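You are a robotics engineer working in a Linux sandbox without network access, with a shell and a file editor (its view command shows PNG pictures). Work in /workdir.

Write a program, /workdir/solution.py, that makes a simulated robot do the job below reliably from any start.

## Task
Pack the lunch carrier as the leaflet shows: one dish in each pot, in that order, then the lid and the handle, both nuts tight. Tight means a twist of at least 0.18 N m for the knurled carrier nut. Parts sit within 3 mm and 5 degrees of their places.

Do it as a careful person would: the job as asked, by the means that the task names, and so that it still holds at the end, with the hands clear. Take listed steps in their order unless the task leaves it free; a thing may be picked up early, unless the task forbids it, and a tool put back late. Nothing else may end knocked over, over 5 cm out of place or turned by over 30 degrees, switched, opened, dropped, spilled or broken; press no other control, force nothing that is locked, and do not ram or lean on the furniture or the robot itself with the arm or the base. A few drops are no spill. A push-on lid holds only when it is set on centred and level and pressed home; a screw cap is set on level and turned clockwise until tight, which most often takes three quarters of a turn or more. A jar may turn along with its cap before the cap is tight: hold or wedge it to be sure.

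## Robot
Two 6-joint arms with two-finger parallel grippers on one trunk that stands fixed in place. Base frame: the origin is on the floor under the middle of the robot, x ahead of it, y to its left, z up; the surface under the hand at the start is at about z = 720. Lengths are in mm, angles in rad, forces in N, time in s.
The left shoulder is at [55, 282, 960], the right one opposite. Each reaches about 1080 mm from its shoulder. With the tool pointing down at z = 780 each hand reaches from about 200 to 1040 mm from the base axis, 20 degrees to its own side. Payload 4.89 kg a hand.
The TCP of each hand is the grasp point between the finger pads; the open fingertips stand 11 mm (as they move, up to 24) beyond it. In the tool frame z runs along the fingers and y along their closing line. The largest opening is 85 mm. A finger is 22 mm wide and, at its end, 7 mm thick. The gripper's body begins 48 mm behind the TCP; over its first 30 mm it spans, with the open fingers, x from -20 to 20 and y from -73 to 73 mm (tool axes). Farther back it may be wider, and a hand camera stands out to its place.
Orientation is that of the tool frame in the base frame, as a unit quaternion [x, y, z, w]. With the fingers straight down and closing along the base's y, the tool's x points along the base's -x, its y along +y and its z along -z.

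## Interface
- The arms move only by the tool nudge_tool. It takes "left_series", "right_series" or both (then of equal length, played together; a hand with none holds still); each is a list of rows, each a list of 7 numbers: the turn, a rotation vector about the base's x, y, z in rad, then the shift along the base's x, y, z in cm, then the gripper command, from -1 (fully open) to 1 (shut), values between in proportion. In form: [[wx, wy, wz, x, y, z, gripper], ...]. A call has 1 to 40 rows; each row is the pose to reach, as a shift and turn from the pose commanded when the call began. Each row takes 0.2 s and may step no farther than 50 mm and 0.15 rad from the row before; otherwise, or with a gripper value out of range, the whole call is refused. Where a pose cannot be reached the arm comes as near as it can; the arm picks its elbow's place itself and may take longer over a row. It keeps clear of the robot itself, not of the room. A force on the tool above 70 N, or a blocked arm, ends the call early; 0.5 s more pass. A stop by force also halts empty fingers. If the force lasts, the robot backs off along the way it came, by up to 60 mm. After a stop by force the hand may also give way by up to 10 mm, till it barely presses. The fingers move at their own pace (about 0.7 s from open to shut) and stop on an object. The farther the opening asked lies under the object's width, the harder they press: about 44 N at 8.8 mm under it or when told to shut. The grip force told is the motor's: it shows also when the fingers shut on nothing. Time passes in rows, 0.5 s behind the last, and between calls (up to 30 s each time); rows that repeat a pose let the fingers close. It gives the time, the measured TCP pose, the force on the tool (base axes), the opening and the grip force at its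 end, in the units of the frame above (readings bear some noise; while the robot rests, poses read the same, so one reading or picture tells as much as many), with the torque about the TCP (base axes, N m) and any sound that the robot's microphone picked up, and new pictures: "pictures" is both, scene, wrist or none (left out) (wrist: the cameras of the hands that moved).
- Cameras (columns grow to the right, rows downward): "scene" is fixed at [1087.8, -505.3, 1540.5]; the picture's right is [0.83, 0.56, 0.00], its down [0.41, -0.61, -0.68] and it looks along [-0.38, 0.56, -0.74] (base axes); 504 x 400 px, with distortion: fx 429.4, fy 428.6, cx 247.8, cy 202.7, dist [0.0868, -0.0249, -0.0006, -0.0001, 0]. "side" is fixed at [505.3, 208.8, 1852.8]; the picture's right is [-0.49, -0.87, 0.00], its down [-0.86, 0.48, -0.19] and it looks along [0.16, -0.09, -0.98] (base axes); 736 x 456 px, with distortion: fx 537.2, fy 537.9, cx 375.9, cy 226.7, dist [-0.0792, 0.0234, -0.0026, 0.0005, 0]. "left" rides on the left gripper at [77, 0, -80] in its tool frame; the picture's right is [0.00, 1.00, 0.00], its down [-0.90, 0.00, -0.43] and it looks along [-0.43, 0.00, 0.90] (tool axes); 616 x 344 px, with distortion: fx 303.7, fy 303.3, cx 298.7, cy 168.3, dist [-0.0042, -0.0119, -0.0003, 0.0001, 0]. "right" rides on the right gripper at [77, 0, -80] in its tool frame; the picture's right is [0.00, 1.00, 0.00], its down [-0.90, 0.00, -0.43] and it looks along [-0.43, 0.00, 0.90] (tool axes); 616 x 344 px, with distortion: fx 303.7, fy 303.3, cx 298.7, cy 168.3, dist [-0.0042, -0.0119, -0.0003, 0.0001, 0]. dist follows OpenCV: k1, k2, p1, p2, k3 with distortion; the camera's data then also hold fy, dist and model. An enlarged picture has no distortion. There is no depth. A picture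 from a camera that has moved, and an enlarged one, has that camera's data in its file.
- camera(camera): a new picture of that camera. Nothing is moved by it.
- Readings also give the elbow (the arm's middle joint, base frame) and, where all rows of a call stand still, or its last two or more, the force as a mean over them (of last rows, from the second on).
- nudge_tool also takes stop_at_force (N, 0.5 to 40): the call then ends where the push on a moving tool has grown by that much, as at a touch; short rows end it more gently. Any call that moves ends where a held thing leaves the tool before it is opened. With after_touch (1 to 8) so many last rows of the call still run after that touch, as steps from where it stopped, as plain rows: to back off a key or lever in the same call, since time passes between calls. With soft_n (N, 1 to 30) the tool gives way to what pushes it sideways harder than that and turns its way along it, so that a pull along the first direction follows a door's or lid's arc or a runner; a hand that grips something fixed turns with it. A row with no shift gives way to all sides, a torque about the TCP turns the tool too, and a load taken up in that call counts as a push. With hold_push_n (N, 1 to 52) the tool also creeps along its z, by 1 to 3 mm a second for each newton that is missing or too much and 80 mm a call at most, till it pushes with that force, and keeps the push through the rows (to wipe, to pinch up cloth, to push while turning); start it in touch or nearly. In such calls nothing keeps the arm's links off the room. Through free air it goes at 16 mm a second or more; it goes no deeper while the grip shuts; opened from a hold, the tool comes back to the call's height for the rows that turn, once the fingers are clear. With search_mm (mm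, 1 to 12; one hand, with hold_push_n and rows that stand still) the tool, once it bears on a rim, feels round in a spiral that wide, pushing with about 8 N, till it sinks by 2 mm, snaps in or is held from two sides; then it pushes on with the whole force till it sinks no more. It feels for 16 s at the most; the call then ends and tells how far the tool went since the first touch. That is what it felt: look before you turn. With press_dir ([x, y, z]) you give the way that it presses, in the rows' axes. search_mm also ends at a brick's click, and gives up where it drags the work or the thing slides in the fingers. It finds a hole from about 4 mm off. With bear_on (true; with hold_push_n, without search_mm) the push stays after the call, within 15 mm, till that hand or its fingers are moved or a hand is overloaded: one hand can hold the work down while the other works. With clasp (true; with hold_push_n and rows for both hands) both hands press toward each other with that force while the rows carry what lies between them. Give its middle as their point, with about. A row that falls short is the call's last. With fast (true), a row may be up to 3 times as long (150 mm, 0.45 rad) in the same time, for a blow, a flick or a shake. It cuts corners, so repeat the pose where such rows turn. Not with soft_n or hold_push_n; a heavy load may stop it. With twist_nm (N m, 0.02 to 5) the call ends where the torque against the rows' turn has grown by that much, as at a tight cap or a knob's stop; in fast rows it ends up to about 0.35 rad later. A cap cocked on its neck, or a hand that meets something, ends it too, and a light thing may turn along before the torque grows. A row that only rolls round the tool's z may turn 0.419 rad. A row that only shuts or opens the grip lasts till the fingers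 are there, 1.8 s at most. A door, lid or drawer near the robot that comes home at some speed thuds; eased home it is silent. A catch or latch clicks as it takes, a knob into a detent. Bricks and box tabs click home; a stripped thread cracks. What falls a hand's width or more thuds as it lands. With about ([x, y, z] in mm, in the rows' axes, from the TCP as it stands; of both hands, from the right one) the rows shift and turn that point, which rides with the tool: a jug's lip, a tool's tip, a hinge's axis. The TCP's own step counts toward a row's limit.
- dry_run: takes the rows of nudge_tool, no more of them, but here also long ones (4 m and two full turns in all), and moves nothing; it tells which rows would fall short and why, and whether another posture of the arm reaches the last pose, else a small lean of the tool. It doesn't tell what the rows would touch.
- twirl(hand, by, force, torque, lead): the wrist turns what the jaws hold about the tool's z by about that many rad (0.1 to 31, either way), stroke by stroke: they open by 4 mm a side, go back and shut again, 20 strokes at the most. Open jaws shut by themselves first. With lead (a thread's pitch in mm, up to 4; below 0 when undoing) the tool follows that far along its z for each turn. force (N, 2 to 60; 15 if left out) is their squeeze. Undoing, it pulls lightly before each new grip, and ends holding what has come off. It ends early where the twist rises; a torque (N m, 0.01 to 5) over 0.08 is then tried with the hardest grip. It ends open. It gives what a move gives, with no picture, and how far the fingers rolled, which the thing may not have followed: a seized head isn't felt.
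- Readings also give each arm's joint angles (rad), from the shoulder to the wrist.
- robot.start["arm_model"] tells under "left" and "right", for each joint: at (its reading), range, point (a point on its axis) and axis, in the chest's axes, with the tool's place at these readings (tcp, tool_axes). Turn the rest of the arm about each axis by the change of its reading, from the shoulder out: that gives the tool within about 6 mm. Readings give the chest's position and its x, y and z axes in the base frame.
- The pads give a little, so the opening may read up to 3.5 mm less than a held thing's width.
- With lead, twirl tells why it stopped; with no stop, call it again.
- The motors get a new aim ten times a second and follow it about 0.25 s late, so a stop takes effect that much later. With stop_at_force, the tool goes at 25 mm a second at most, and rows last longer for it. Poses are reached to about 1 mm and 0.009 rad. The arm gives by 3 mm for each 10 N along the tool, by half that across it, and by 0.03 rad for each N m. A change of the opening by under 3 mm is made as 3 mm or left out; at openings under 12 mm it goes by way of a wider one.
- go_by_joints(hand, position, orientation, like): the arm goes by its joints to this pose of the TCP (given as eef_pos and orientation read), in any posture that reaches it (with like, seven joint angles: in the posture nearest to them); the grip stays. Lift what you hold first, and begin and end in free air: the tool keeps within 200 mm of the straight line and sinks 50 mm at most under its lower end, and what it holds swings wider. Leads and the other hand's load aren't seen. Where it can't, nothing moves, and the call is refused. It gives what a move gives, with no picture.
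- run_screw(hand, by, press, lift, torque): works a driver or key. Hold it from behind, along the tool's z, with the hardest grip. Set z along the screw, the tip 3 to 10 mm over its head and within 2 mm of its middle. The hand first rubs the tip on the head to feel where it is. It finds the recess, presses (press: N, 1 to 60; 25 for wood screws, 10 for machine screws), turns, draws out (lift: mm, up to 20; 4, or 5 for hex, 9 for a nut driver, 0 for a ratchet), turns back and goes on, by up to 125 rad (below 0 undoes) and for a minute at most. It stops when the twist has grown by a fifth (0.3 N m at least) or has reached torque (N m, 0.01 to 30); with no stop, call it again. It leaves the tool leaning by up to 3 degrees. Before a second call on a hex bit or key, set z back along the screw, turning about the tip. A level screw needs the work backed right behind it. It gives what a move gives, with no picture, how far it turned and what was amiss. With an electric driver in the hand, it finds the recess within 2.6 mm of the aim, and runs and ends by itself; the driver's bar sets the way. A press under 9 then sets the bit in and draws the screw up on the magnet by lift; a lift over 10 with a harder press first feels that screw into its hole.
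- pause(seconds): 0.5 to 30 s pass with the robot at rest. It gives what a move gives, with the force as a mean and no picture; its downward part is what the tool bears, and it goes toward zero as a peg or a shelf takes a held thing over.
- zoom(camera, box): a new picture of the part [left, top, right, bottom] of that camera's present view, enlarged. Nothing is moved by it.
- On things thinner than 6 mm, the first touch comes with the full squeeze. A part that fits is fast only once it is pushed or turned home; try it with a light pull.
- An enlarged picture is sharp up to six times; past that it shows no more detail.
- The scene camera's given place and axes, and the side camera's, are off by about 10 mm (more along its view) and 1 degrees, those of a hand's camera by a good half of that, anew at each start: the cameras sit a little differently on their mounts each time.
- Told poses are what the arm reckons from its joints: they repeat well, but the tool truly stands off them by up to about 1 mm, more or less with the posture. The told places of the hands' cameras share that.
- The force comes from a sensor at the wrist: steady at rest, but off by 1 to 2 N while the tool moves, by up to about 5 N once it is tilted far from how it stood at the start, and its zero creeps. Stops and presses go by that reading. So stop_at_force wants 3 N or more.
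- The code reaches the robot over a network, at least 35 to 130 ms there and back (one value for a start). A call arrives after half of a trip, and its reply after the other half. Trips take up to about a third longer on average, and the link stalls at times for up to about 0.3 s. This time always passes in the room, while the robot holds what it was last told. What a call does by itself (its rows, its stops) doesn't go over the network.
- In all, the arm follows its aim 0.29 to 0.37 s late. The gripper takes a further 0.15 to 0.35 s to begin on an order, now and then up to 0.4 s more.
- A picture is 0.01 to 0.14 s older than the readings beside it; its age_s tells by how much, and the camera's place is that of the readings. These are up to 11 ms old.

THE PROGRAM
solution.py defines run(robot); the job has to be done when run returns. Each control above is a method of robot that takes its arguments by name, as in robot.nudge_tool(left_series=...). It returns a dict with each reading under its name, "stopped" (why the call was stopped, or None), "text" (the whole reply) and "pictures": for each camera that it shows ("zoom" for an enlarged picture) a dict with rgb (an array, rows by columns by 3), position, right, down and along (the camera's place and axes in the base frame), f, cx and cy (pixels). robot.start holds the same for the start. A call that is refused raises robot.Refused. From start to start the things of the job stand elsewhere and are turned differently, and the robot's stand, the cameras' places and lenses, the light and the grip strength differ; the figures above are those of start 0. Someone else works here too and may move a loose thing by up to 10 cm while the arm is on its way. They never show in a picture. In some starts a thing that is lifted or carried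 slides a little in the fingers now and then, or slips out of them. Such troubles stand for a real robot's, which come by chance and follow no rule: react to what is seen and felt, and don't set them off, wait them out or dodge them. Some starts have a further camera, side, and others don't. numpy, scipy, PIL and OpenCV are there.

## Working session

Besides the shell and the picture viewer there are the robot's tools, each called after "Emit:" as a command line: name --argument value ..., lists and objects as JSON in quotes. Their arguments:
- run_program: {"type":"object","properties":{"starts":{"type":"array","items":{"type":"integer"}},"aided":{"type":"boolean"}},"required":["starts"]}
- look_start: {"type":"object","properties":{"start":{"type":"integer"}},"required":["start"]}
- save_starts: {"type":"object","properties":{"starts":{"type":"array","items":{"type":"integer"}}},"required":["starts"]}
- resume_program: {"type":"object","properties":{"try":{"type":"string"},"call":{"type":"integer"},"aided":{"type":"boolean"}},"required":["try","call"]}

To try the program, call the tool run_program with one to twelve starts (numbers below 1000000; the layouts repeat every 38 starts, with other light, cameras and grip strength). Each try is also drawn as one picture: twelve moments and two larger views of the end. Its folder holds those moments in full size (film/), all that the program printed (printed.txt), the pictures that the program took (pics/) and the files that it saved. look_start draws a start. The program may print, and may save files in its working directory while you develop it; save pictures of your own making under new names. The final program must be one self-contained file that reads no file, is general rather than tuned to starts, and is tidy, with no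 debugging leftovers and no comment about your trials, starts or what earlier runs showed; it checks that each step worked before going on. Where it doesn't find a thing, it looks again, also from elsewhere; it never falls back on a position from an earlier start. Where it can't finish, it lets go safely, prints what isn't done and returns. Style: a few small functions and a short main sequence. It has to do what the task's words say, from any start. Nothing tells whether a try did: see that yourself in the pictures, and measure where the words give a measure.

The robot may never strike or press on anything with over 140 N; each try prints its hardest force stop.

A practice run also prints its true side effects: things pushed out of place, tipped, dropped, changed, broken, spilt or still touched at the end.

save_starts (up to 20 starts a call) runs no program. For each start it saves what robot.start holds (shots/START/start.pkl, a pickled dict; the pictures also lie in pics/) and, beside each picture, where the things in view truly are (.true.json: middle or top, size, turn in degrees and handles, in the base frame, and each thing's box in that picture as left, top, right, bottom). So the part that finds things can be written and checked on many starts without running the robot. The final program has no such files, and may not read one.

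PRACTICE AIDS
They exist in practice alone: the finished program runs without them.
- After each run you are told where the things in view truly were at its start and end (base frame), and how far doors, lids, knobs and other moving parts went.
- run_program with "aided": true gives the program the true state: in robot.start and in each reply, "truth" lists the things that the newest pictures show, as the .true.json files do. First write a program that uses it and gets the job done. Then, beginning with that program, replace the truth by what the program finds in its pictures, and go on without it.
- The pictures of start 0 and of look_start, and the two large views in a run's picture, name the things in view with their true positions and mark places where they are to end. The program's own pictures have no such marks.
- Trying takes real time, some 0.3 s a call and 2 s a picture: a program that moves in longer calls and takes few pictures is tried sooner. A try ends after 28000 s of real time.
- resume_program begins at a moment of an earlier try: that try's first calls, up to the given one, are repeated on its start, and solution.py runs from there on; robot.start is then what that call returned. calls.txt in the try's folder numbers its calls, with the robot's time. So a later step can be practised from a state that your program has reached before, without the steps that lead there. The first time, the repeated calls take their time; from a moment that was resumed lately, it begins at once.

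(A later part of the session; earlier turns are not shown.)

```bash
cd /workdir; awk -F'[][ ]+' '$2>=495 && $2<=562' runs/054_start333/log.txt | cut -c1-190; echo; grep -n "tighten\|TURN\|measure\|Trying again: a nut\|nuts" runs/054_start304/log.txt | cut -c1-230 | awk 'NR<12 || NR>42' | head -50; echo; awk -F'[][ ]+' '$2>=1150 && $2<=1215' runs/054_start323/log.txt | cut -c1-300
```

```text
[ 498   771 p141]  see lid left match 0.85 [756.   -7.1 871.5] yaw -90.2 tilt 0.0 0.1s
[ 498   771 p141]    carrier 0.81 [755.9  -7.2 729.9] yaw 89.8 tilt 0.0
[ 502   776 p143]  see handle left match 0.88 [620.4  -7.1 729.1] yaw 90.0 tilt 0.0 0.2s
[ 506   783 p144]  see handle left match 0.86 [620.3  -6.9 729.7] yaw 89.8 tilt 0.6 0.2s
[ 511   792 p144]    stop left stopped in row 5 (left hand): the held thing left the tool;  [620.1, -6.3, 985.4] [0.4, 0.4, -0.3] 0.0 ['heard: thud']
[ 511   792 p144] >>> Trying again: the handle slipped out of the fingers.
[ 517   802 p146]  see lid right match 0.89 [755.9  -6.6 872.5] yaw -90.3 tilt 0.0 0.1s
[ 517   802 p146]    carrier 0.82 [755.9  -6.7 730.8] yaw 89.7 tilt 0.0
[ 521   807 p148]  see handle right match 0.42 [647.9  -8.1 722.7] yaw 89.1 tilt 0.0 13.0s
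[ 525   824 p150]  see handle right match 0.38 [646.1 -10.8 732.8] yaw -84.9 tilt 2.9 13.2s
[ 529   841 p152]  see handle right match 0.38 [800.  -11.6 839.9] yaw -5.2 tilt 0.0 12.5s
[ 545   872 p159]  see handle right match 0.81 [636.8  -9.4 742.3] yaw 91.3 tilt 94.5 11.5s
[ 545   872 p159] >>> Trying again: the handle was not where it had been.
[ 549   888 p161]  see lid right match 0.90 [756.1  -6.6 871.9] yaw -90.3 tilt 0.0 0.1s
[ 549   888 p161]    carrier 0.84 [755.9  -6.7 730.2] yaw 89.7 tilt 0.0
[ 553   892 p163]  see handle right match 0.81 [637.1  -9.4 742. ] yaw -88.8 tilt 94.3 11.7s
[ 553   892 p163] PLAN handle 1 None 0.0s
[ 553   892 p163] PLAN handle 12 None 0.0s
[ 553   892 p163] PLAN handle 18 None 0.0s
[ 553   892 p163] >>> Trying again: no way to grasp the handle.
[ 557   908 p165]  see lid right match 0.92 [755.9  -6.8 872.1] yaw -90.3 tilt 0.0 0.1s
[ 557   908 p165]    carrier 0.84 [755.8  -6.9 730.4] yaw 89.7 tilt 0.0
[ 561   912 p167]  see handle right match 0.81 [637.2  -9.4 741.4] yaw -88.8 tilt 94.3 11.6s
[ 561   912 p167] PLAN handle 1 None 0.0s
[ 561   912 p167] PLAN handle 12 None 0.0s
[ 561   912 p167] PLAN handle 18 None 0.0s
[ 561   912 p167] >>> Trying again: no way to grasp the handle.

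262:[ 868  1434 p219] TURN
263:[ 875  1449 p221]    measure nut 0.85 [753.6 137.5 888.5] yaw -95.4 tilt 0.0
264:[ 881  1457 p223]    measure nut 0.84 [753.4 137.6 888.5] yaw -95.4 tilt 0.0
265:[ 889  1470 p225]    measure nut 0.95 [739.2   2.1 888.6] yaw 84.6 tilt 0.0
266:[ 895  1479 p227]    measure nut 0.93 [739.1   1.9 888.4] yaw 84.6 tilt 0.0
269:[1239  2192 p227] tighten left strokes 39 0.11 0.11 0.08 0.10 0.11 0.09 0.17 0.10 0.10 0.12 0.13 0.11 0.13 0.12 0.12 0.17 0.13 0.10 0.11 0.10 0.12 0.12 0.14 0.12 0.14 False
270:[1269  2244 p227] tighten right strokes 39 0.01 0.08 0.06 0.10 0.08 0.09 0.09 0.06 0.10 0.09 0.10 0.13 0.10 0.14 0.08 0.11 0.11 0.10 0.15 0.11 0.13 0.16 0.11 0.08 0.19 False
271:[1299  2298 p227] tighten left strokes 40.0 0.12 0.16 0.14 0.14 0.14 0.10 0.14 0.13 0.12 0.17 0.21 0.12 0.15 0.14 0.16 0.19 0.14 0.15 0.13 0.12 0.15 0.13 0.20 0.17 0.21 False
272:[1329  2352 p227] tighten right strokes 40.0 0.16 0.16 0.16 0.16 0.15 0.14 0.14 0.18 0.15 0.12 0.14 0.15 0.12 0.09 0.14 0.12 0.16 0.14 0.05 0.07 0.07 0.08 -0.02 0.04 0.13 False
273:[1359  2407 p227] tighten left strokes 41.0 0.11 0.08 -0.01 -0.02 -0.05 0.11 0.21 0.24 0.23 0.26 0.23 0.14 0.06 0.08 0.09 0.05 -0.01 -0.01 0.08 0.24 0.28 0.21 0.18 0.18 0.11 False
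274:[1389  2461 p227] tighten right strokes 41.0 0.15 0.14 0.16 0.15 0.15 0.15 0.17 0.16 0.12 0.11 0.24 0.19 0.13 0.14 0.10 0.10 0.06 0.04 0.00 -0.01 0.05 0.11 0.29 0.29 0.24 False
310:[2214  3956 p241]    measure nut 0.85 [739.2   1.8 882. ] yaw 84.7 tilt 0.0
311:[2220  3965 p243]    measure nut 0.78 [739.2   2.  881.7] yaw 84.7 tilt 0.0
314:[2260  4029 p243] tighten left strokes 1 -0.07 -0.04 0.08 0.09 0.09 0.11 0.15 0.21 0.20 0.16 0.18 0.17 0.15 0.06 0.00 0.03 -0.04 -0.02 0.10 0.16 0.24 0.24 0.22 0.14 0.12 False
315:[2290  4081 p243] tighten right strokes 1 0.12 0.16 0.13 0.10 0.07 0.04 -0.06 0.05 0.14 0.26 0.18 0.20 0.20 0.21 0.11 0.16 0.08 -0.02 -0.02 -0.11 0.03 0.16 0.19 0.26 0.23 False
316:[2320  4134 p243] tighten left strokes 2.0 0.14 0.14 0.10 0.08 0.05 0.17 0.21 0.29 0.27 0.26 0.21 0.20 0.22 0.16 0.13 0.06 0.07 -0.02 0.11 0.24 0.32 0.31 0.23 0.15 0.20 False
317:[2350  4188 p243] tighten right strokes 2.0 0.12 0.17 0.09 0.10 0.05 -0.03 -0.05 0.05 0.13 0.17 0.20 0.19 0.13 0.13 0.10 0.07 0.05 0.07 -0.02 -0.09 -0.07 0.06 0.17 0.29 0.20 False
318:[2380  4241 p243] tighten left strokes 3.0 0.10 0.07 0.07 0.04 0.03 0.15 0.16 0.28 0.22 0.26 0.19 0.21 0.04 0.11 0.09 0.07 0.00 0.02 0.11 0.22 0.31 0.25 0.19 0.16 0.15 False
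319:[2410  4294 p243] tighten right strokes 3.0 0.14 0.07 0.14 0.11 0.08 0.03 -0.06 0.06 0.12 0.25 0.25 0.22 0.20 0.18 0.16 0.13 0.03 0.05 0.02 0.03 0.02 0.12 0.19 0.27 0.20 False
320:[2440  4348 p243] tighten left strokes 4.0 0.09 0.11 0.09 0.04 0.07 0.14 0.20 0.33 0.30 0.27 0.19 0.19 0.18 0.17 0.13 0.13 -0.02 0.01 0.15 0.23 0.29 0.26 0.24 0.20 0.15 False
321:[2470  4403 p243] tighten right strokes 4.0 0.19 0.11 0.16 0.06 0.05 0.01 -0.07 0.08 0.10 0.22 0.20 0.19 0.19 0.10 0.14 0.07 0.10 0.06 0.01 -0.04 0.05 -0.02 0.24 0.27 0.13 False
322:[2500  4456 p243] tighten left strokes 5.0 0.11 0.05 0.10 0.07 0.06 0.13 0.24 0.30 0.24 0.22 0.22 0.21 0.17 0.14 0.09 -0.02 0.04 0.02 0.12 0.20 0.22 0.23 0.21 0.15 0.16 False
323:[2530  4510 p243] tighten right strokes 5.0 0.10 0.17 0.17 0.10 0.08 -0.05 0.00 0.01 0.07 0.21 0.27 0.18 0.16 0.15 0.12 0.12 0.05 0.08 0.02 -0.06 0.00 0.11 0.26 0.28 0.24 False
324:[2560  4564 p243] tighten left strokes 6.0 0.10 0.07 0.08 0.06 0.03 0.17 0.22 0.33 0.27 0.20 0.23 0.19 0.12 0.13 0.05 0.02 0.01 0.05 0.10 0.22 0.24 0.27 0.25 0.18 0.18 False
325:[2590  4619 p243] tighten right strokes 6.0 0.18 0.14 0.10 0.12 0.05 -0.02 -0.05 0.05 0.20 0.27 0.30 0.28 0.22 0.21 0.19 0.06 0.11 0.09 0.10 0.01 0.02 0.13 0.22 0.33 0.26 False
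326:[2605  4646 p243] tighten left strokes 7.0 0.15 0.15 0.12 0.03 0.09 0.16 0.25 0.31 0.24 0.25 True
328:[2635  4701 p243] tighten right strokes 7.0 0.15 0.20 0.13 0.09 0.12 0.08 -0.07 0.01 0.06 0.25 0.31 0.26 0.17 0.19 0.17 0.11 0.12 0.03 0.05 -0.04 0.06 0.15 0.25 0.33 0.26 False
329:[2665  4755 p243] tighten right strokes 8.0 0.06 0.13 0.14 0.09 0.04 0.08 -0.04 0.00 0.13 0.18 0.24 0.24 0.24 0.18 0.10 0.07 0.08 0.04 0.02 -0.02 0.01 0.04 0.26 0.25 0.20 False
330:[2683  4788 p243] tighten right strokes 9.0 0.19 0.11 0.15 0.08 0.05 0.07 -0.03 -0.04 0.11 0.28 0.33 0.26 0.24 True
332:[2689  4798 p245]    measure nut 0.68 [754.7 138.5 882. ] yaw -95.3 tilt 0.0
333:[2693  4802 p247]    measure nut 0.82 [739.7   2.7 882. ] yaw 84.7 tilt 0.0
334:[2693  4802 p247] nuts [array([ 67.04,  -0.84, 154.01]), array([-69.5 ,   1.45, 153.95])]
335:[2693  4802 p247] >>> The carrier is packed, and both nuts are tight.

[1160  1980 p209] tighten left strokes 39 0.07 0.13 0.07 0.06 0.06 0.08 0.03 0.10 0.10 0.04 0.09 0.08 0.08 0.10 0.11 0.11 0.10 0.11 0.10 0.11 0.10 0.08 0.20 0.13 0.15 False
[1190  2034 p209] tighten right strokes 39.0 0.08 0.11 0.11 0.14 0.14 0.10 0.12 0.09 0.12 0.14 0.13 0.09 0.09 0.10 0.10 0.10 0.07 0.02 0.00 0.09 0.13 0.12 0.15 0.11 0.15 False
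[1192  2039 p209] tighten left strokes 40.0  False
[1193  2041 p209] >>> Trying again: the left arm fell short.
[1204  2060 p211]  see handle right match 0.80 [906.4 -13.7 877.3] yaw -88.8 tilt 0.0 12.0s
[1204  2060 p211]    carrier 0.83 [904.6 -14.5 729.3] yaw -89.3 tilt 0.0
[1208  2076 p213]  see nut right match 0.85 [905.1 -83.5 883. ] yaw 128.8 tilt 0.0 0.1s
[1213  2085 p215]  see nut left match 0.82 [903.1  51.6 883.1] yaw -96.1 tilt 0.0 0.3s
[1213  2085 p215] TURN
```

```bash
cd /workdir; ls; wc -l src/*.py
```

```text
dev
o31.png
o33.png
o36.png
o38.png
o39.png
o40.png
o41.png
o43.png
o60.png
o61.png
o62.png
o73.png
o75.png
o80.png
pics
runs
shots
solution.py
src
src_before030
src_before041
src_before046
src_before050
start0
truth.py
  299 src/a_shapes.py
  288 src/b_sight.py
  185 src/c_hand.py
  441 src/d_job.py
  145 src/e_nuts.py
   24 src/f_main.py
 1382 total
```

```bash
cd /workdir; cat src/e_nuts.py src/f_main.py
```

```text
# ---------------------------------------------------------------- turning the nuts

STROKE = 0.5        # the fingers clear the handle within this angle, either way
SNUG, FIRM, AMPLE = 0.13, 0.24, 0.38        # twists in N m; the task asks for 0.18


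class Turner:
    """A hand at a nut on its rod. It turns the nut in short strokes and holds it in between,
    so that the carrier does not turn along with the other nut."""

    def __init__(self, table, hand, nut):
        self.handle, self.hand, self.nut = table.handle, hand, nut
        self.snug = self.tight = False
        nut.local = pose(nut.local[:3, 3]) @ turned(math.pi * (nut.local[0, 3] > 0))    # camera outward
        leans = [x * X + y * Y for x in np.linspace(-0.3, 0.3, 21) for y in np.linspace(-0.4, 0, 14)]
        self.grasp = min((NUT.grip.pose(0, 0, norm(lean), unit(lean)) for lean in leans), key=self.awkwardness)

    def awkwardness(self, grasp):
        stretch = max(self.hand.stretch(self.nut.T @ turned(a) @ grasp) for a in (-STROKE, 0, STROKE))
        return max(stretch + 5 - LONGEST, 0) + norm(grasp[:2, 2] * (30, 60))

    def at(self, angle, lift=0):
        return raised(self.nut.T @ turned(angle) @ self.grasp, lift)

    def on_thread(self, angle):
        return self.at(angle, (angle - STROKE) / math.tau * NUT_PITCH), self.hand.opening

    def measure(self, lift=0):
        """Measures the nut from both ends of the stroke."""
        hand, nut, views = self.hand, self.nut, []
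        hand.grip(NUT.grip.loose)
        for angle in (-STROKE, STROKE):
            hand.travel(hand.eased(self.at(angle, lift)))
            views.append(hand.look(nut.points, 8).behind([self.handle]))
        T = fit(NUT, views, nut.T, (6, 5, 4, 3, 2, 2), (0, 0, 0, 1, 1, 1))
        if match(NUT, views, T) < FAIR_MATCH:
            raise Trouble('a nut is not where it had been')
        nut.T = T

    def take_hold(self, opening):
        self.hand.grip(NUT.grip.loose)
        self.hand.go(self.at(STROKE))
        self.hand.grip(opening)
        if abs(self.hand.width - NUT.grip.width) > 2.5:
            raise Trouble('the fingers missed a nut')

    def arrive(self):
        self.measure(30)
        self.hand.go(self.hand.eased(self.at(0, 20)))
        if self.hand.go(self.at(0), step=3, touch=4):
            raise Trouble('the fingers met something beside a nut')
        self.measure()
        self.take_hold(NUT.grip.squeeze)

    def run_down(self):
        """One quick, light stroke, which ends where the nut comes to bear."""
        self.take_hold(NUT.grip.squeeze)
        self.snug = bool(self.hand.play([self.on_thread(a) for a in np.linspace(STROKE, -STROKE, 9)[1:]], twist_nm=SNUG))
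        self.nut.local[2, 3] = max(self.nut.local[2, 3] - STROKE / math.pi * NUT_PITCH, NUT_SEAT - 1)

    def twist(self, angle):
        self.hand.play([self.on_thread(angle)] * 5)
        return self.hand.moment[2]

    def tighten(self):
        """One slow stroke with the hardest grip. The nut is tight when it withstands the twist."""
        self.hand.grip(NUT.grip.loose)
        self.hand.go(self.at(STROKE))
        zero, twists = self.twist(STROKE), []
        self.take_hold(0)
        for angle in np.linspace(STROKE, -STROKE, 26)[1:]:
            twists.append(self.twist(angle) - zero)
            self.tight = len(twists) > 3 and (min(twists[-4:]) > FIRM or min(twists[-2:]) > AMPLE)
            if self.tight:
                return


def face_robot(table, daring):
    """Turns the carrier by its handle, if need be, so that each hand has one rod on its side."""
    frame, handle = table.frame, table.handle
    skew = heading(frame.T) % math.pi - math.pi / 2
    if abs(skew) < 0.45:
        return
    choice = plan(table, handle, [handle.T @ turned(-skew)], 0, daring)
    if not choice:
        raise Trouble('no way to grasp the handle')
    hand, grasp, start, end = choice
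    take(table, hand, handle, grasp, start)
    start, held = frame.T, inv(frame.T) @ hand.T
    try:
        for angle in np.linspace(0, heading(inv(handle.T) @ end), 13)[1:]:
            frame.T = start @ turned(angle)
            hand.go(frame.T @ held, step=3)
    finally:
        release(hand, frame)
        handle.local = nearest_spin(HANDLE, handle.seat, handle.local)
    table.see(frame)


def start_nuts(table):
    """Sets a nut on each rod."""
    left = math.copysign(1, table.frame.T[1, 0])
    for nut, side in zip(table.nuts, (-left, left)):
        if nut.on is table.frame:
            table.see(nut)
        if nut.on is not table.frame or norm(nut.local[:2, 3] - (side * ROD_X, 0)) > 4:
            pack(table, nut, pose((side * ROD_X, 0, NUT_START)))


def turn_nuts(table):
    """Both nuts go down in step, or the first would lever up the lid."""
    nuts = sorted(table.nuts, key=lambda nut: -nut.T[1, 3])
    turners = [Turner(table, hand, nut) for hand, nut in zip(table.hands, nuts)]
    table.call_on(turners[0].hand)
    try:
        for turner in turners:
            turner.arrive()
        for _ in range(55):
            for turner in turners:
                if not turner.snug:
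                    turner.run_down()
                elif not turner.tight and all(each.snug for each in turners):
                    turner.tighten()
    finally:
        for hand in table.hands:
            hand.grip(NUT.grip.loose)
    for turner in turners:
        turner.measure()
        if not turner.tight or turner.nut.local[2, 3] > NUT_SEAT + 2.5:
            raise Trouble('a nut is not down and tight')


def fasten(table):
    for attempt in range(5):
        try:
            let_go(table)
            table.see(table.frame)
            face_robot(table, 0.7 * attempt)
            start_nuts(table)
            return turn_nuts(table)
        except Trouble as trouble:
            print(f'Trying again: {trouble}.')
    raise GiveUp('the nuts could not be tightened')


def withdraw(table):
    for _ in range(3):
        try:
            let_go(table)
            for hand in table.hands:
                hand.park()
            return
        except Trouble as trouble:
            print(f'Trying again: {trouble}.')


def run(robot):
    table = Table(robot)
    try:
        table.take_stock()
        for part, seat in stacking_list(table):
            pack(table, part, seat)
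        fasten(table)
        print('The carrier is packed, and both nuts are tight.')
    except Exception as reason:     # whatever it was, the hands are to let go safely
        print(f'The job is not done: {reason}.')
    withdraw(table)
```

```bash
cd /workdir; cat src/d_job.py
```

```text
# ---------------------------------------------------------------- knowing where things are

SURVEY = {'left': (320, 110), 'right': (-440, -270, -90)}       # the y of each survey picture
STEREO = ((-50, -90), (-50, 90)), ((15, -45), (-125, 45))       # pairs of stations about a part


class Table:
    """The two hands and all the parts, with what is known of their places."""

    def __init__(self, robot):
        self.hands = [Hand(robot, side) for side in ('left', 'right')]
        self.frame, self.lid, self.handle = Part(FRAME), Part(LID), Part(HANDLE)
        self.pots, self.nuts = [Part(POT) for _ in DISHES], [Part(NUT), Part(NUT)]
        self.dishes = [Part(kind) for kind in DISHES]
        self.parts = [self.frame, *self.pots, self.lid, self.handle, *self.dishes[::-1], *self.nuts]
        self.flat_places = []

    def others(self, part):
        return [other for other in self.parts if other is not part and other.known]

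    def call_on(self, hand):
        """Gets the other hand out of this one's way."""
        for other in self.hands:
            if other is not hand:
                other.park()

    def survey(self, round):
        views = []
        for hand in self.hands:
            self.call_on(hand)
            for y in SURVEY[hand.side]:
                hand.travel(hand.eased(tool((600 + 70 * round, y - 35 * round * hand.out, 1100), 0, 0.1 + 0.1 * round)))
                views.append(hand.look())
            if hand.wood is None:
                hand.wood = wood_colour([view for view in views if view.hand is hand])
        return views

    def calibrate(self, views):
        """Each hand's camera is checked on a pot or the lid, one that stands near the robot."""
        marks = [(kind, foot) for kind, count in ((POT, 5), (LID, 1))
                 for foot in islice(sightings(kind, views, BOARD), count) if foot[1] < 330]
        for hand in self.hands[::-1]:
            self.call_on(hand)
            marks.sort(key=lambda mark: norm(mark[1][:2] - (550, 250 * hand.out)))
            if not any(hand.calibrate(*mark) for mark in marks[:3]):
                raise Trouble(f'the {hand.side} camera could not be calibrated')

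    def stack(self, part):
        """The parts that are on this one's rods."""
        return [other for other in self.parts if other.on is part and other.kind.entry is not None]

    def mark(self, part):
        """What the part is told by: a loaded frame by its topmost pot, lid or handle."""
        return max((other for other in self.stack(part) if other.kind.eared),
                   key=lambda other: other.local[2, 3], default=part)

    def fit_carrier(self, views, T, free):
        """Fits the frame together with its stack, which has some play and so counts for less."""
        stack = self.stack(self.frame)
        carrier = replace(FRAME, pieces=FRAME.pieces + [replace(piece, T=part.local @ piece.T, weight=0.3)
                                                        for part in stack for piece in part.kind.pieces])
        for view in views:
            view.behind([other for other in self.others(self.frame) if other not in stack])
        T = fit(carrier, views, T, free=free)
        return T, match(carrier, views, T)

    def measure(self, part, views):
        """The part's pose in these views, and how well it matches."""
        mark, guess = self.mark(part), part.T
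        T, score = locate(mark, [view.behind(self.others(mark)) for view in views], 0.8 if mark.kind is POT else 0.85)
        if mark is part:
            return T, score
        T = pose((*T[:2, 3], guess[2, 3]), heading(nearest_spin(FRAME, T, guess)) * Z)
        return max((self.fit_carrier(views, start, (0, 0, 1, 1, 1, 1))
                    for start in (guess, T, T @ turned(0.05), T @ turned(-0.05))), key=lambda result: result[1])

    def examine(self, part, hand=None, pairs=STEREO):
        """Measures the part from two sides, near where it is thought to be. Gives the views if it is there."""
        x, y, _ = part.middle
        hand = hand or min(self.hands, key=lambda hand: norm(hand.shoulder - part.middle))
        self.call_on(hand)
        tall = part.points[:, 2].max() > 800        # then the hand leans, or its fingers would hide the top
        middle = np.array([min(x, 900) + 25 * tall, min(y, 240), SAFE_HEIGHT + 75.0 * tall])     # clear of the wall
        lean = min((y - middle[1]) / 500, 0.6), -0.25 * tall
        excess = max(hand.stretch(tool(middle + (-50, -90 * hand.out, 0), *lean)) - LONGEST, 0)
        middle[:2] += min(excess, 60) * unit(hand.shoulder[:2] - middle[:2])
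        for pair in pairs:
            views = []
            stations = [tool(middle + (*step, 0), *lean) for step in pair]
            for station in sorted(stations, key=lambda T: distance(T, hand.T)):
                hand.travel(hand.eased(station))
                views.append(hand.look(np.vstack([part.points, self.mark(part).points]), 22))
            T, score = self.measure(part, views)
            twins = [other for other in self.others(part) if other.kind is part.kind and distance(other.T, T) < 15]
            if score > GOOD_MATCH and plausible(part.kind, views, T) and not twins:
                part.T = nearest_spin(part.kind, T, part.T)
                return views
        return None

    def spot(self, part, views):
        """Examines the likeliest places in the survey till the part is found."""
        mark = self.mark(part)
        rise = 0 if mark is part else mark.local[2, 3]
        taken = [other.middle[:2] for other in self.others(part) if other.on is not part]
        feet = sightings(mark.kind, views, BOARD + rise)
        for foot in islice((foot for foot in feet if all(norm(foot[:2] - t) > 30 for t in taken)), 5):
            part.on, part.local = None, pose(foot - rise * Z)
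            with suppress(Trouble):
                if self.examine(part, pairs=STEREO[:1]):
                    return True
        part.local = None
        return False

    def find(self, parts, views=None):
        for round in range(3):
            views = views or self.survey(round)
            parts, views = [part for part in parts if not self.spot(part, views)], None
            if not parts:
                return
        raise GiveUp(f'the {parts[0].kind.name} is not to be found')

    def see(self, part, hand=None):
        """Measures the part anew. If it has gone it is looked for, and the step in hand starts over."""
        views = self.examine(part, hand)
        if not views:
            if part.seat is not None:
                part.on, part.local = None, self.frame.T @ part.seat
            if part.seat is None or not self.examine(part, pairs=STEREO[:1]):
                self.find([part])
            raise Trouble(f'the {part.kind.name} was not where it had been')
        return views

    def take_stock(self):
        views = self.survey(0)
        self.calibrate(views)
        self.hands[0].wall = table_end(views[0])
        self.find(self.parts, views)
        self.pots.sort(key=lambda pot: distance(pot.T, self.frame.T))
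        self.nuts.sort(key=lambda nut: nut.T[1, 3])
        feet = [part.T[:3, 3] for part in self.parts
                if part.kind not in DISHES and tilt(part.T) < 0.01 and abs(part.T[2, 3] - BOARD) < 4]
        self.flat_places = feet + [place for ends in combinations(feet, 2) for place in np.linspace(*ends, 7)[1:-1]]


# ---------------------------------------------------------------- moving the parts

APPROACH, LIFT = 70, 40
CARRYING = 1.28     # N of grip that carry a dish
PEEK = {LID: (-25, 0, 0), HANDLE: (0, 25, 0)}       # tool shifts that bring a rod into sight past the part
NUDGES = (0, 0), (1.1, 0), (-1.1, 0), (0, 1.1), (0, -1.1), (2.2, 0), (-2.2, 0)      # along the tool's x and y


def awkwardness(hand, part, solids, T, grasp, rise):
    """The cost of holding the part at T by this grasp and lifting it; infinite where that cannot be done."""
    at = T @ grasp
    strain = hand.strain(at)
    if strain == math.inf or hand.strain(backed(at, APPROACH)) + hand.strain(raised(at, rise)) == math.inf:
        return math.inf
    points, wrist = gripper(part.grip.loose)[1], hand.wrist(at)
    heights = apply(at, points)[:, 2]
    floor = np.where(points[:, 2] > -30, apply(T, part.kind.points)[:, 2].min() + 1.5, BOARD + 12)
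    if (heights < floor).any() or wrist[:, 2].min() < BOARD + 80:
        return math.inf
    swept = np.vstack([apply(backed(at, length), points) for length in (0, APPROACH / 2, APPROACH)])
    room = min(clearance(solids, swept[swept[:, 2] < SAFE_HEIGHT - 30]), clearance(solids, wrist) - 60,
               hand.wall - 15 - swept[:, 1].max())
    return strain + 8 / room if room > 1 else math.inf


def plan(table, part, goals, rise, daring):
    """The best hand and grasp to bring the part to one of the goals: (hand, grasp, start, goal)."""
    kind, options = part.kind, []
    starts, ends = ([T @ turned(a) for T in poses for a in around(kind.spins)] for poses in ([part.T], goals))
    at_start, at_end = (solids_of([other for other in table.others(part) if other.on is not part
                                   and min(distance(other.T, T) for T in poses) < 380]) for poses in ([part.T], goals))

    # A dish that gave no hold is taken across another way, so that no dent gets deeper.
    worn = 6 * bool(part.misses) * np.sin(around(kind.spins) - 1.3) ** 2

    def best(poses, solids, lift, extra=0):
        costs = [awkwardness(hand, part, solids, T, grasp, lift) + daring * np.random.random() for T in poses]
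        return np.min(np.add(costs, extra)), np.argmin(np.add(costs, extra))

    for hand in table.hands:
        for swivel, spin, lean, axis in part.grip.ways:
            grasp = part.grip.pose(swivel, spin, lean, axis)
            take, start = best(starts, at_start, LIFT, worn)
            leave, end = best(ends, at_end, rise) if take < math.inf else (math.inf, 0)
            options.append((take + leave + 2 * abs(lean) + 3 * abs(math.sin(swivel)), hand, grasp, starts[start], ends[end]))
    cost, *choice = min(options, key=lambda option: option[0])
    return choice if cost < math.inf else None


def pinch(hand, part, at):
    """Takes a dish no harder than it takes to carry it, as felt just off the table."""
    grip, rung = part.grip, min(part.misses // 2, 3)
    hand.grip(grip.loose)
    hand.go(pose(15 * grip.wedged * part.T[:3, 2]) @ at, step=4, touch=4)
    hand.close_gently(grip.width, grip.squeeze - rung * grip.tighter)
    if grip.wedged:
        hand.wedge(at, part.T[:3, 2])
    low = hand.T
    hand.go(raised(low, 12), step=4)
    force = hand.mean_force()
    if force < CARRYING - 0.06 * rung:
        part.misses += 1
        if force > EMPTY:
            hand.go(low, step=3, touch=3)
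        hand.grip(grip.loose)
        raise Trouble(f'the fingers got no hold on the {part.kind.name}')
    part.T = hand.T @ inv(low) @ part.T


def take(table, hand, part, grasp, start):
    kind, part.T = part.kind, start
    views = table.see(part, hand)
    if distance(part.T, start) > 8 or norm(rotvec(inv(start) @ part.T)) > 0.25:
        raise Trouble(f'the {kind.name} has shifted')
    room = clearance(solids_of(table.others(part)), apply(part.T @ grasp, gripper(part.grip.wide)[1]))
    hand.grip(part.grip.wide if room > 3 else part.grip.loose)
    hand.travel(backed(part.T @ grasp, APPROACH))
    views.append(hand.look(part.points).behind(table.others(part)))
    T, score = locate(part, views, 0.7)
    T = nearest_spin(kind, T, part.T)
    if score < FAIR_MATCH or distance(T, part.T) > 8 or norm(rotvec(inv(T) @ part.T)) > 0.25:
        raise Trouble(f'the {kind.name} has shifted')
    part.T = part.home = T
    hand.go(backed(T @ grasp, 32))
    if hand.go(T @ grasp, step=3, touch=4) and distance(hand.T, T @ grasp) > 3:
        raise Trouble(f'the fingers met something beside the {kind.name}')
    if kind in DISHES:
        pinch(hand, part, T @ grasp)
    else:
        hand.grip(part.grip.squeeze)
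    if not hand.holds(part):
        raise Trouble(f'the fingers missed the {kind.name}')
    part.rest_on(hand)
    hand.load = part


def pick(table, hand, part, grasp, start):
    take(table, hand, part, grasp, start)
    hand.go(raised(hand.T, LIFT), step=10)


def held_pose(part, view):
    """How the part sits in the fingers."""
    kind, eye = part.kind, view.eye[:3, 3]
    free = 1, 1, kind in (POT, LID), 1, 1, 1
    T = max((fit(kind, [view], start, free=free) for start in (part.T, align(kind, [view], part.T, 24))),
            key=lambda T: match(kind, [view], T))
    if kind.eared:
        T = polish(kind, [view], T, free)
    if match(kind, [view], T, 3 if kind in DISHES else None) < FAIR_MATCH:
        raise Trouble(f'the {kind.name} has slipped')
    if kind not in DISHES:
        return T
    # A squeezed dish looks smaller, so only a clear change of its bearing counts; it stays midway between the fingers.
    slide, across = eye + unit(apply(T, kind.middle) - eye) * norm(part.middle - eye) - part.middle, part.on.T[:3, 1]
    slide -= (slide @ across) * across
    return pose(slide * (norm(slide) > 2.5)) @ part.T


def check_load(table, hand, part):
    """Measures how the part sits in the fingers and where the frame's rods stand, in one picture."""
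    view, sideways = hand.look(), (0, 0, 0, 1, 1, 0)
    part.T = held_pose(part, view)
    T, score = table.fit_carrier([view], table.frame.T, sideways)
    if score < FAIR_MATCH:
        raise Trouble('the frame has shifted')
    view.behind(table.others(table.frame))
    table.frame.T = fit(replace(FRAME, pieces=THREADS), [view], T, (4, 3, 2, 2), sideways)


def hover_height(seat):
    """How far above its seat a part is clear of the rods."""
    return ROD_TOP + 14 - seat[2, 3]


def insert(table, hand, part, seat):
    """Lowers the held part along the rods to its seat, a pose in the frame."""
    frame, kind = table.frame, part.kind
    hover = hover_height(seat) + 32 * (kind is NUT)     # from nearer, a nut would hide its rod

    def aim(lift, nudge=(0, 0)):
        return raised(frame.T @ seat @ inv(part.local), lift) @ pose((*nudge, 0))

    def lift():
        return (inv(frame.T) @ part.T)[2, 3] - seat[2, 3]

    if kind in DISHES:
        free, stages = 36, [(6, 4), (0, 1.5)]
    else:
        meeting = ROD_TOP - seat[2, 3] - kind.entry
        free, stages = meeting + 4, [(meeting - 5, 0.7), (5, 5), (-8, 1.5)]
    # A dish may have sagged in the fingers and touch down early; a nut beside its rod goes too deep.
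    lowest, highest = -3.5 if kind is NUT else -math.inf, 8 if kind in DISHES else 2.5
    for nudge in NUDGES:
        hand.travel(hand.eased(aim(hover) @ pose(PEEK.get(kind, (0, 0, 0)))))
        check_load(table, hand, part)
        hand.go(hand.eased(aim(hover - 4, nudge)))
        hand.go(aim(free, nudge), step=20)
        for height, step in stages:
            if hand.go(aim(height, nudge), step, touch=4):
                break
        if kind is NUT and lift() > highest:
            hand.feel()
        if lowest < lift() < highest:
            return
        if hand.go(raised(hand.T, max(free - lift(), 0)), step=4, touch=7):     # it has caught, and is not to be forced
            return
        hand.go(hand.eased(raised(hand.T, hover - lift())), step=10)
    raise Trouble(f'the {kind.name} does not go home')


def set_down(hand, part, place):
    """Lowers the held part till it stands at this pose, or touches something."""
    goal = place @ inv(part.local)
    hand.travel(raised(goal, LIFT))
    if not hand.go(raised(goal, 8), step=4, touch=4):
        hand.go(raised(goal, -2), step=1.5, touch=3)


def release(hand, onto=None):
    part, hand.load = hand.load, None
    hand.grip(part.grip.loose)
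    part.rest_on(onto)
    hand.go(raised(hand.T, 35), step=12)
    hand.go(hand.aloft(hand.T))
    hand.grip(85)


def let_go(table):
    """Puts back what a hand still holds, and raises the hands."""
    for hand in table.hands:
        part = hand.load
        if part and hand.holds(part):
            set_down(hand, part, part.home)
            release(hand)
        elif part:
            part.on, part.local, hand.load = None, pose((*part.T[:2, 3], BOARD), rotvec(part.home)), None
        if hand.T[2, 3] < SAFE_HEIGHT - 5:
            if hand.force > EMPTY:
                hand.grip(min(hand.width + 8, 85))
            with suppress(Trouble):
                hand.go(backed(hand.T, 25), step=10)
            hand.go(hand.aloft(hand.T))
        hand.grip(85)


def seated(table, part, slacks):
    """Whether the part is in its seat. A dish has room in its pot, and is allowed the next of these slacks."""
    seat = table.frame.T @ part.seat
    M = inv(seat) @ part.T
    if part.kind not in DISHES:
        return norm(M[:2, 3]) < 3 and abs(M[2, 3]) < 3 and tilt(M) < 0.14
    x, y, z = part.middle - apply(seat, part.kind.middle)
    if math.hypot(x, y) > 28 or abs(z) > 8 or tilt(M) > 1:
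        return False
    part.T = nearest_spin(part.kind, pose((x, y, 0)) @ seat, part.T)    # on the pot's flat floor it stands level
    return math.hypot(x, y) < next(slacks, math.inf)


def resting(kind, place, lean, bearing):
    T = turned(bearing) @ turned(lean, X)
    return pose(place - apply(T, kind.points)[:, 2].min() * Z) @ T


def free_places(table, part):
    """A few places on the board with room for the part, those that both hands reach first."""
    solids, places = solids_of(table.others(part)), []
    room = np.vstack([part.kind.points @ turned(a)[:3, :3] for a in around(4)])
    for place in sorted(table.flat_places, key=lambda place: max(hand.stretch(tool(place)) for hand in table.hands)):
        if all(norm(place - other) > 70 for other in places) and clearance(solids, place + room) > 10:
            places.append(place)
    return places[:6]


def restage(table, part, daring):
    """Puts the part in a better place: upright if a grasp allows it, or else with its top toward the hands."""
    kind, places, choice = part.kind, free_places(table, part), None
    part.grip = kind.rescue or kind.grip
    for lean in (0, *((0.85, 1.57, 1.7, 1.8) if kind is NUT else ()), tilt(part.T)):
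        bearings = (0, -math.pi / 2, -math.pi) if lean else (0, math.pi / 2)[:1 + kind.eared]
        goals = [resting(kind, place, lean, bearing) for place in places for bearing in bearings]
        choice = choice or goals and plan(table, part, goals, LIFT, daring)
    if not choice:
        raise Trouble(f'no way to grasp the {kind.name}')
    hand, grasp, start, end = choice
    pick(table, hand, part, grasp, start)
    set_down(hand, part, end)
    release(hand)
    return hand


def carry(table, part, daring):
    """Brings the part to its seat, or restages it if no grasp serves both ends."""
    rise = LIFT if part.kind in DISHES else hover_height(part.seat)      # a dish may lean on its way down
    part.grip = part.kind.grip
    choice = plan(table, part, [table.frame.T @ part.seat], rise, daring)
    if not choice:
        return restage(table, part, daring)
    hand, grasp, start, end = choice
    seat = inv(table.frame.T) @ end
    table.see(table.frame, hand)
    pick(table, hand, part, grasp, start)
    insert(table, hand, part, seat)
    release(hand, table.frame)
    part.local = seat
    return hand


def pack(table, part, seat):
    """Works at the part till it is seen in its seat."""
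    part.seat, hand, troubles, slacks = seat, None, 0, iter((2.5, 2.5, 3, 5, 5))
    for attempt in range(20):
        try:
            if attempt:
                let_go(table)
                table.see(table.frame, hand)
                table.see(part, hand)
            if seated(table, part, slacks):
                part.rest_on(table.frame)
                part.local = nearest_spin(part.kind, seat, part.local)
                return
            hand = carry(table, part, 0.7 * max(troubles - part.misses, 0))
        except Trouble as trouble:
            print(f'Trying again: {trouble}.')
            hand, troubles = None, troubles + 1
    raise GiveUp(f'the {part.kind.name} could not be put in its place')


def stacking_list(table):
    """The leaflet's order: each part with its seat in the frame."""
    for level, (pot, food) in enumerate(zip(table.pots, table.dishes)):
        yield pot, pose((POT_SEAT + level * POT_STEP) * Z)
        yield food, pose((POT_SEAT + level * POT_STEP + POT_FLOOR) * Z)
    yield table.lid, pose(LID_SEAT * Z)
    yield table.handle, pose(HANDLE_SEAT * Z)
```

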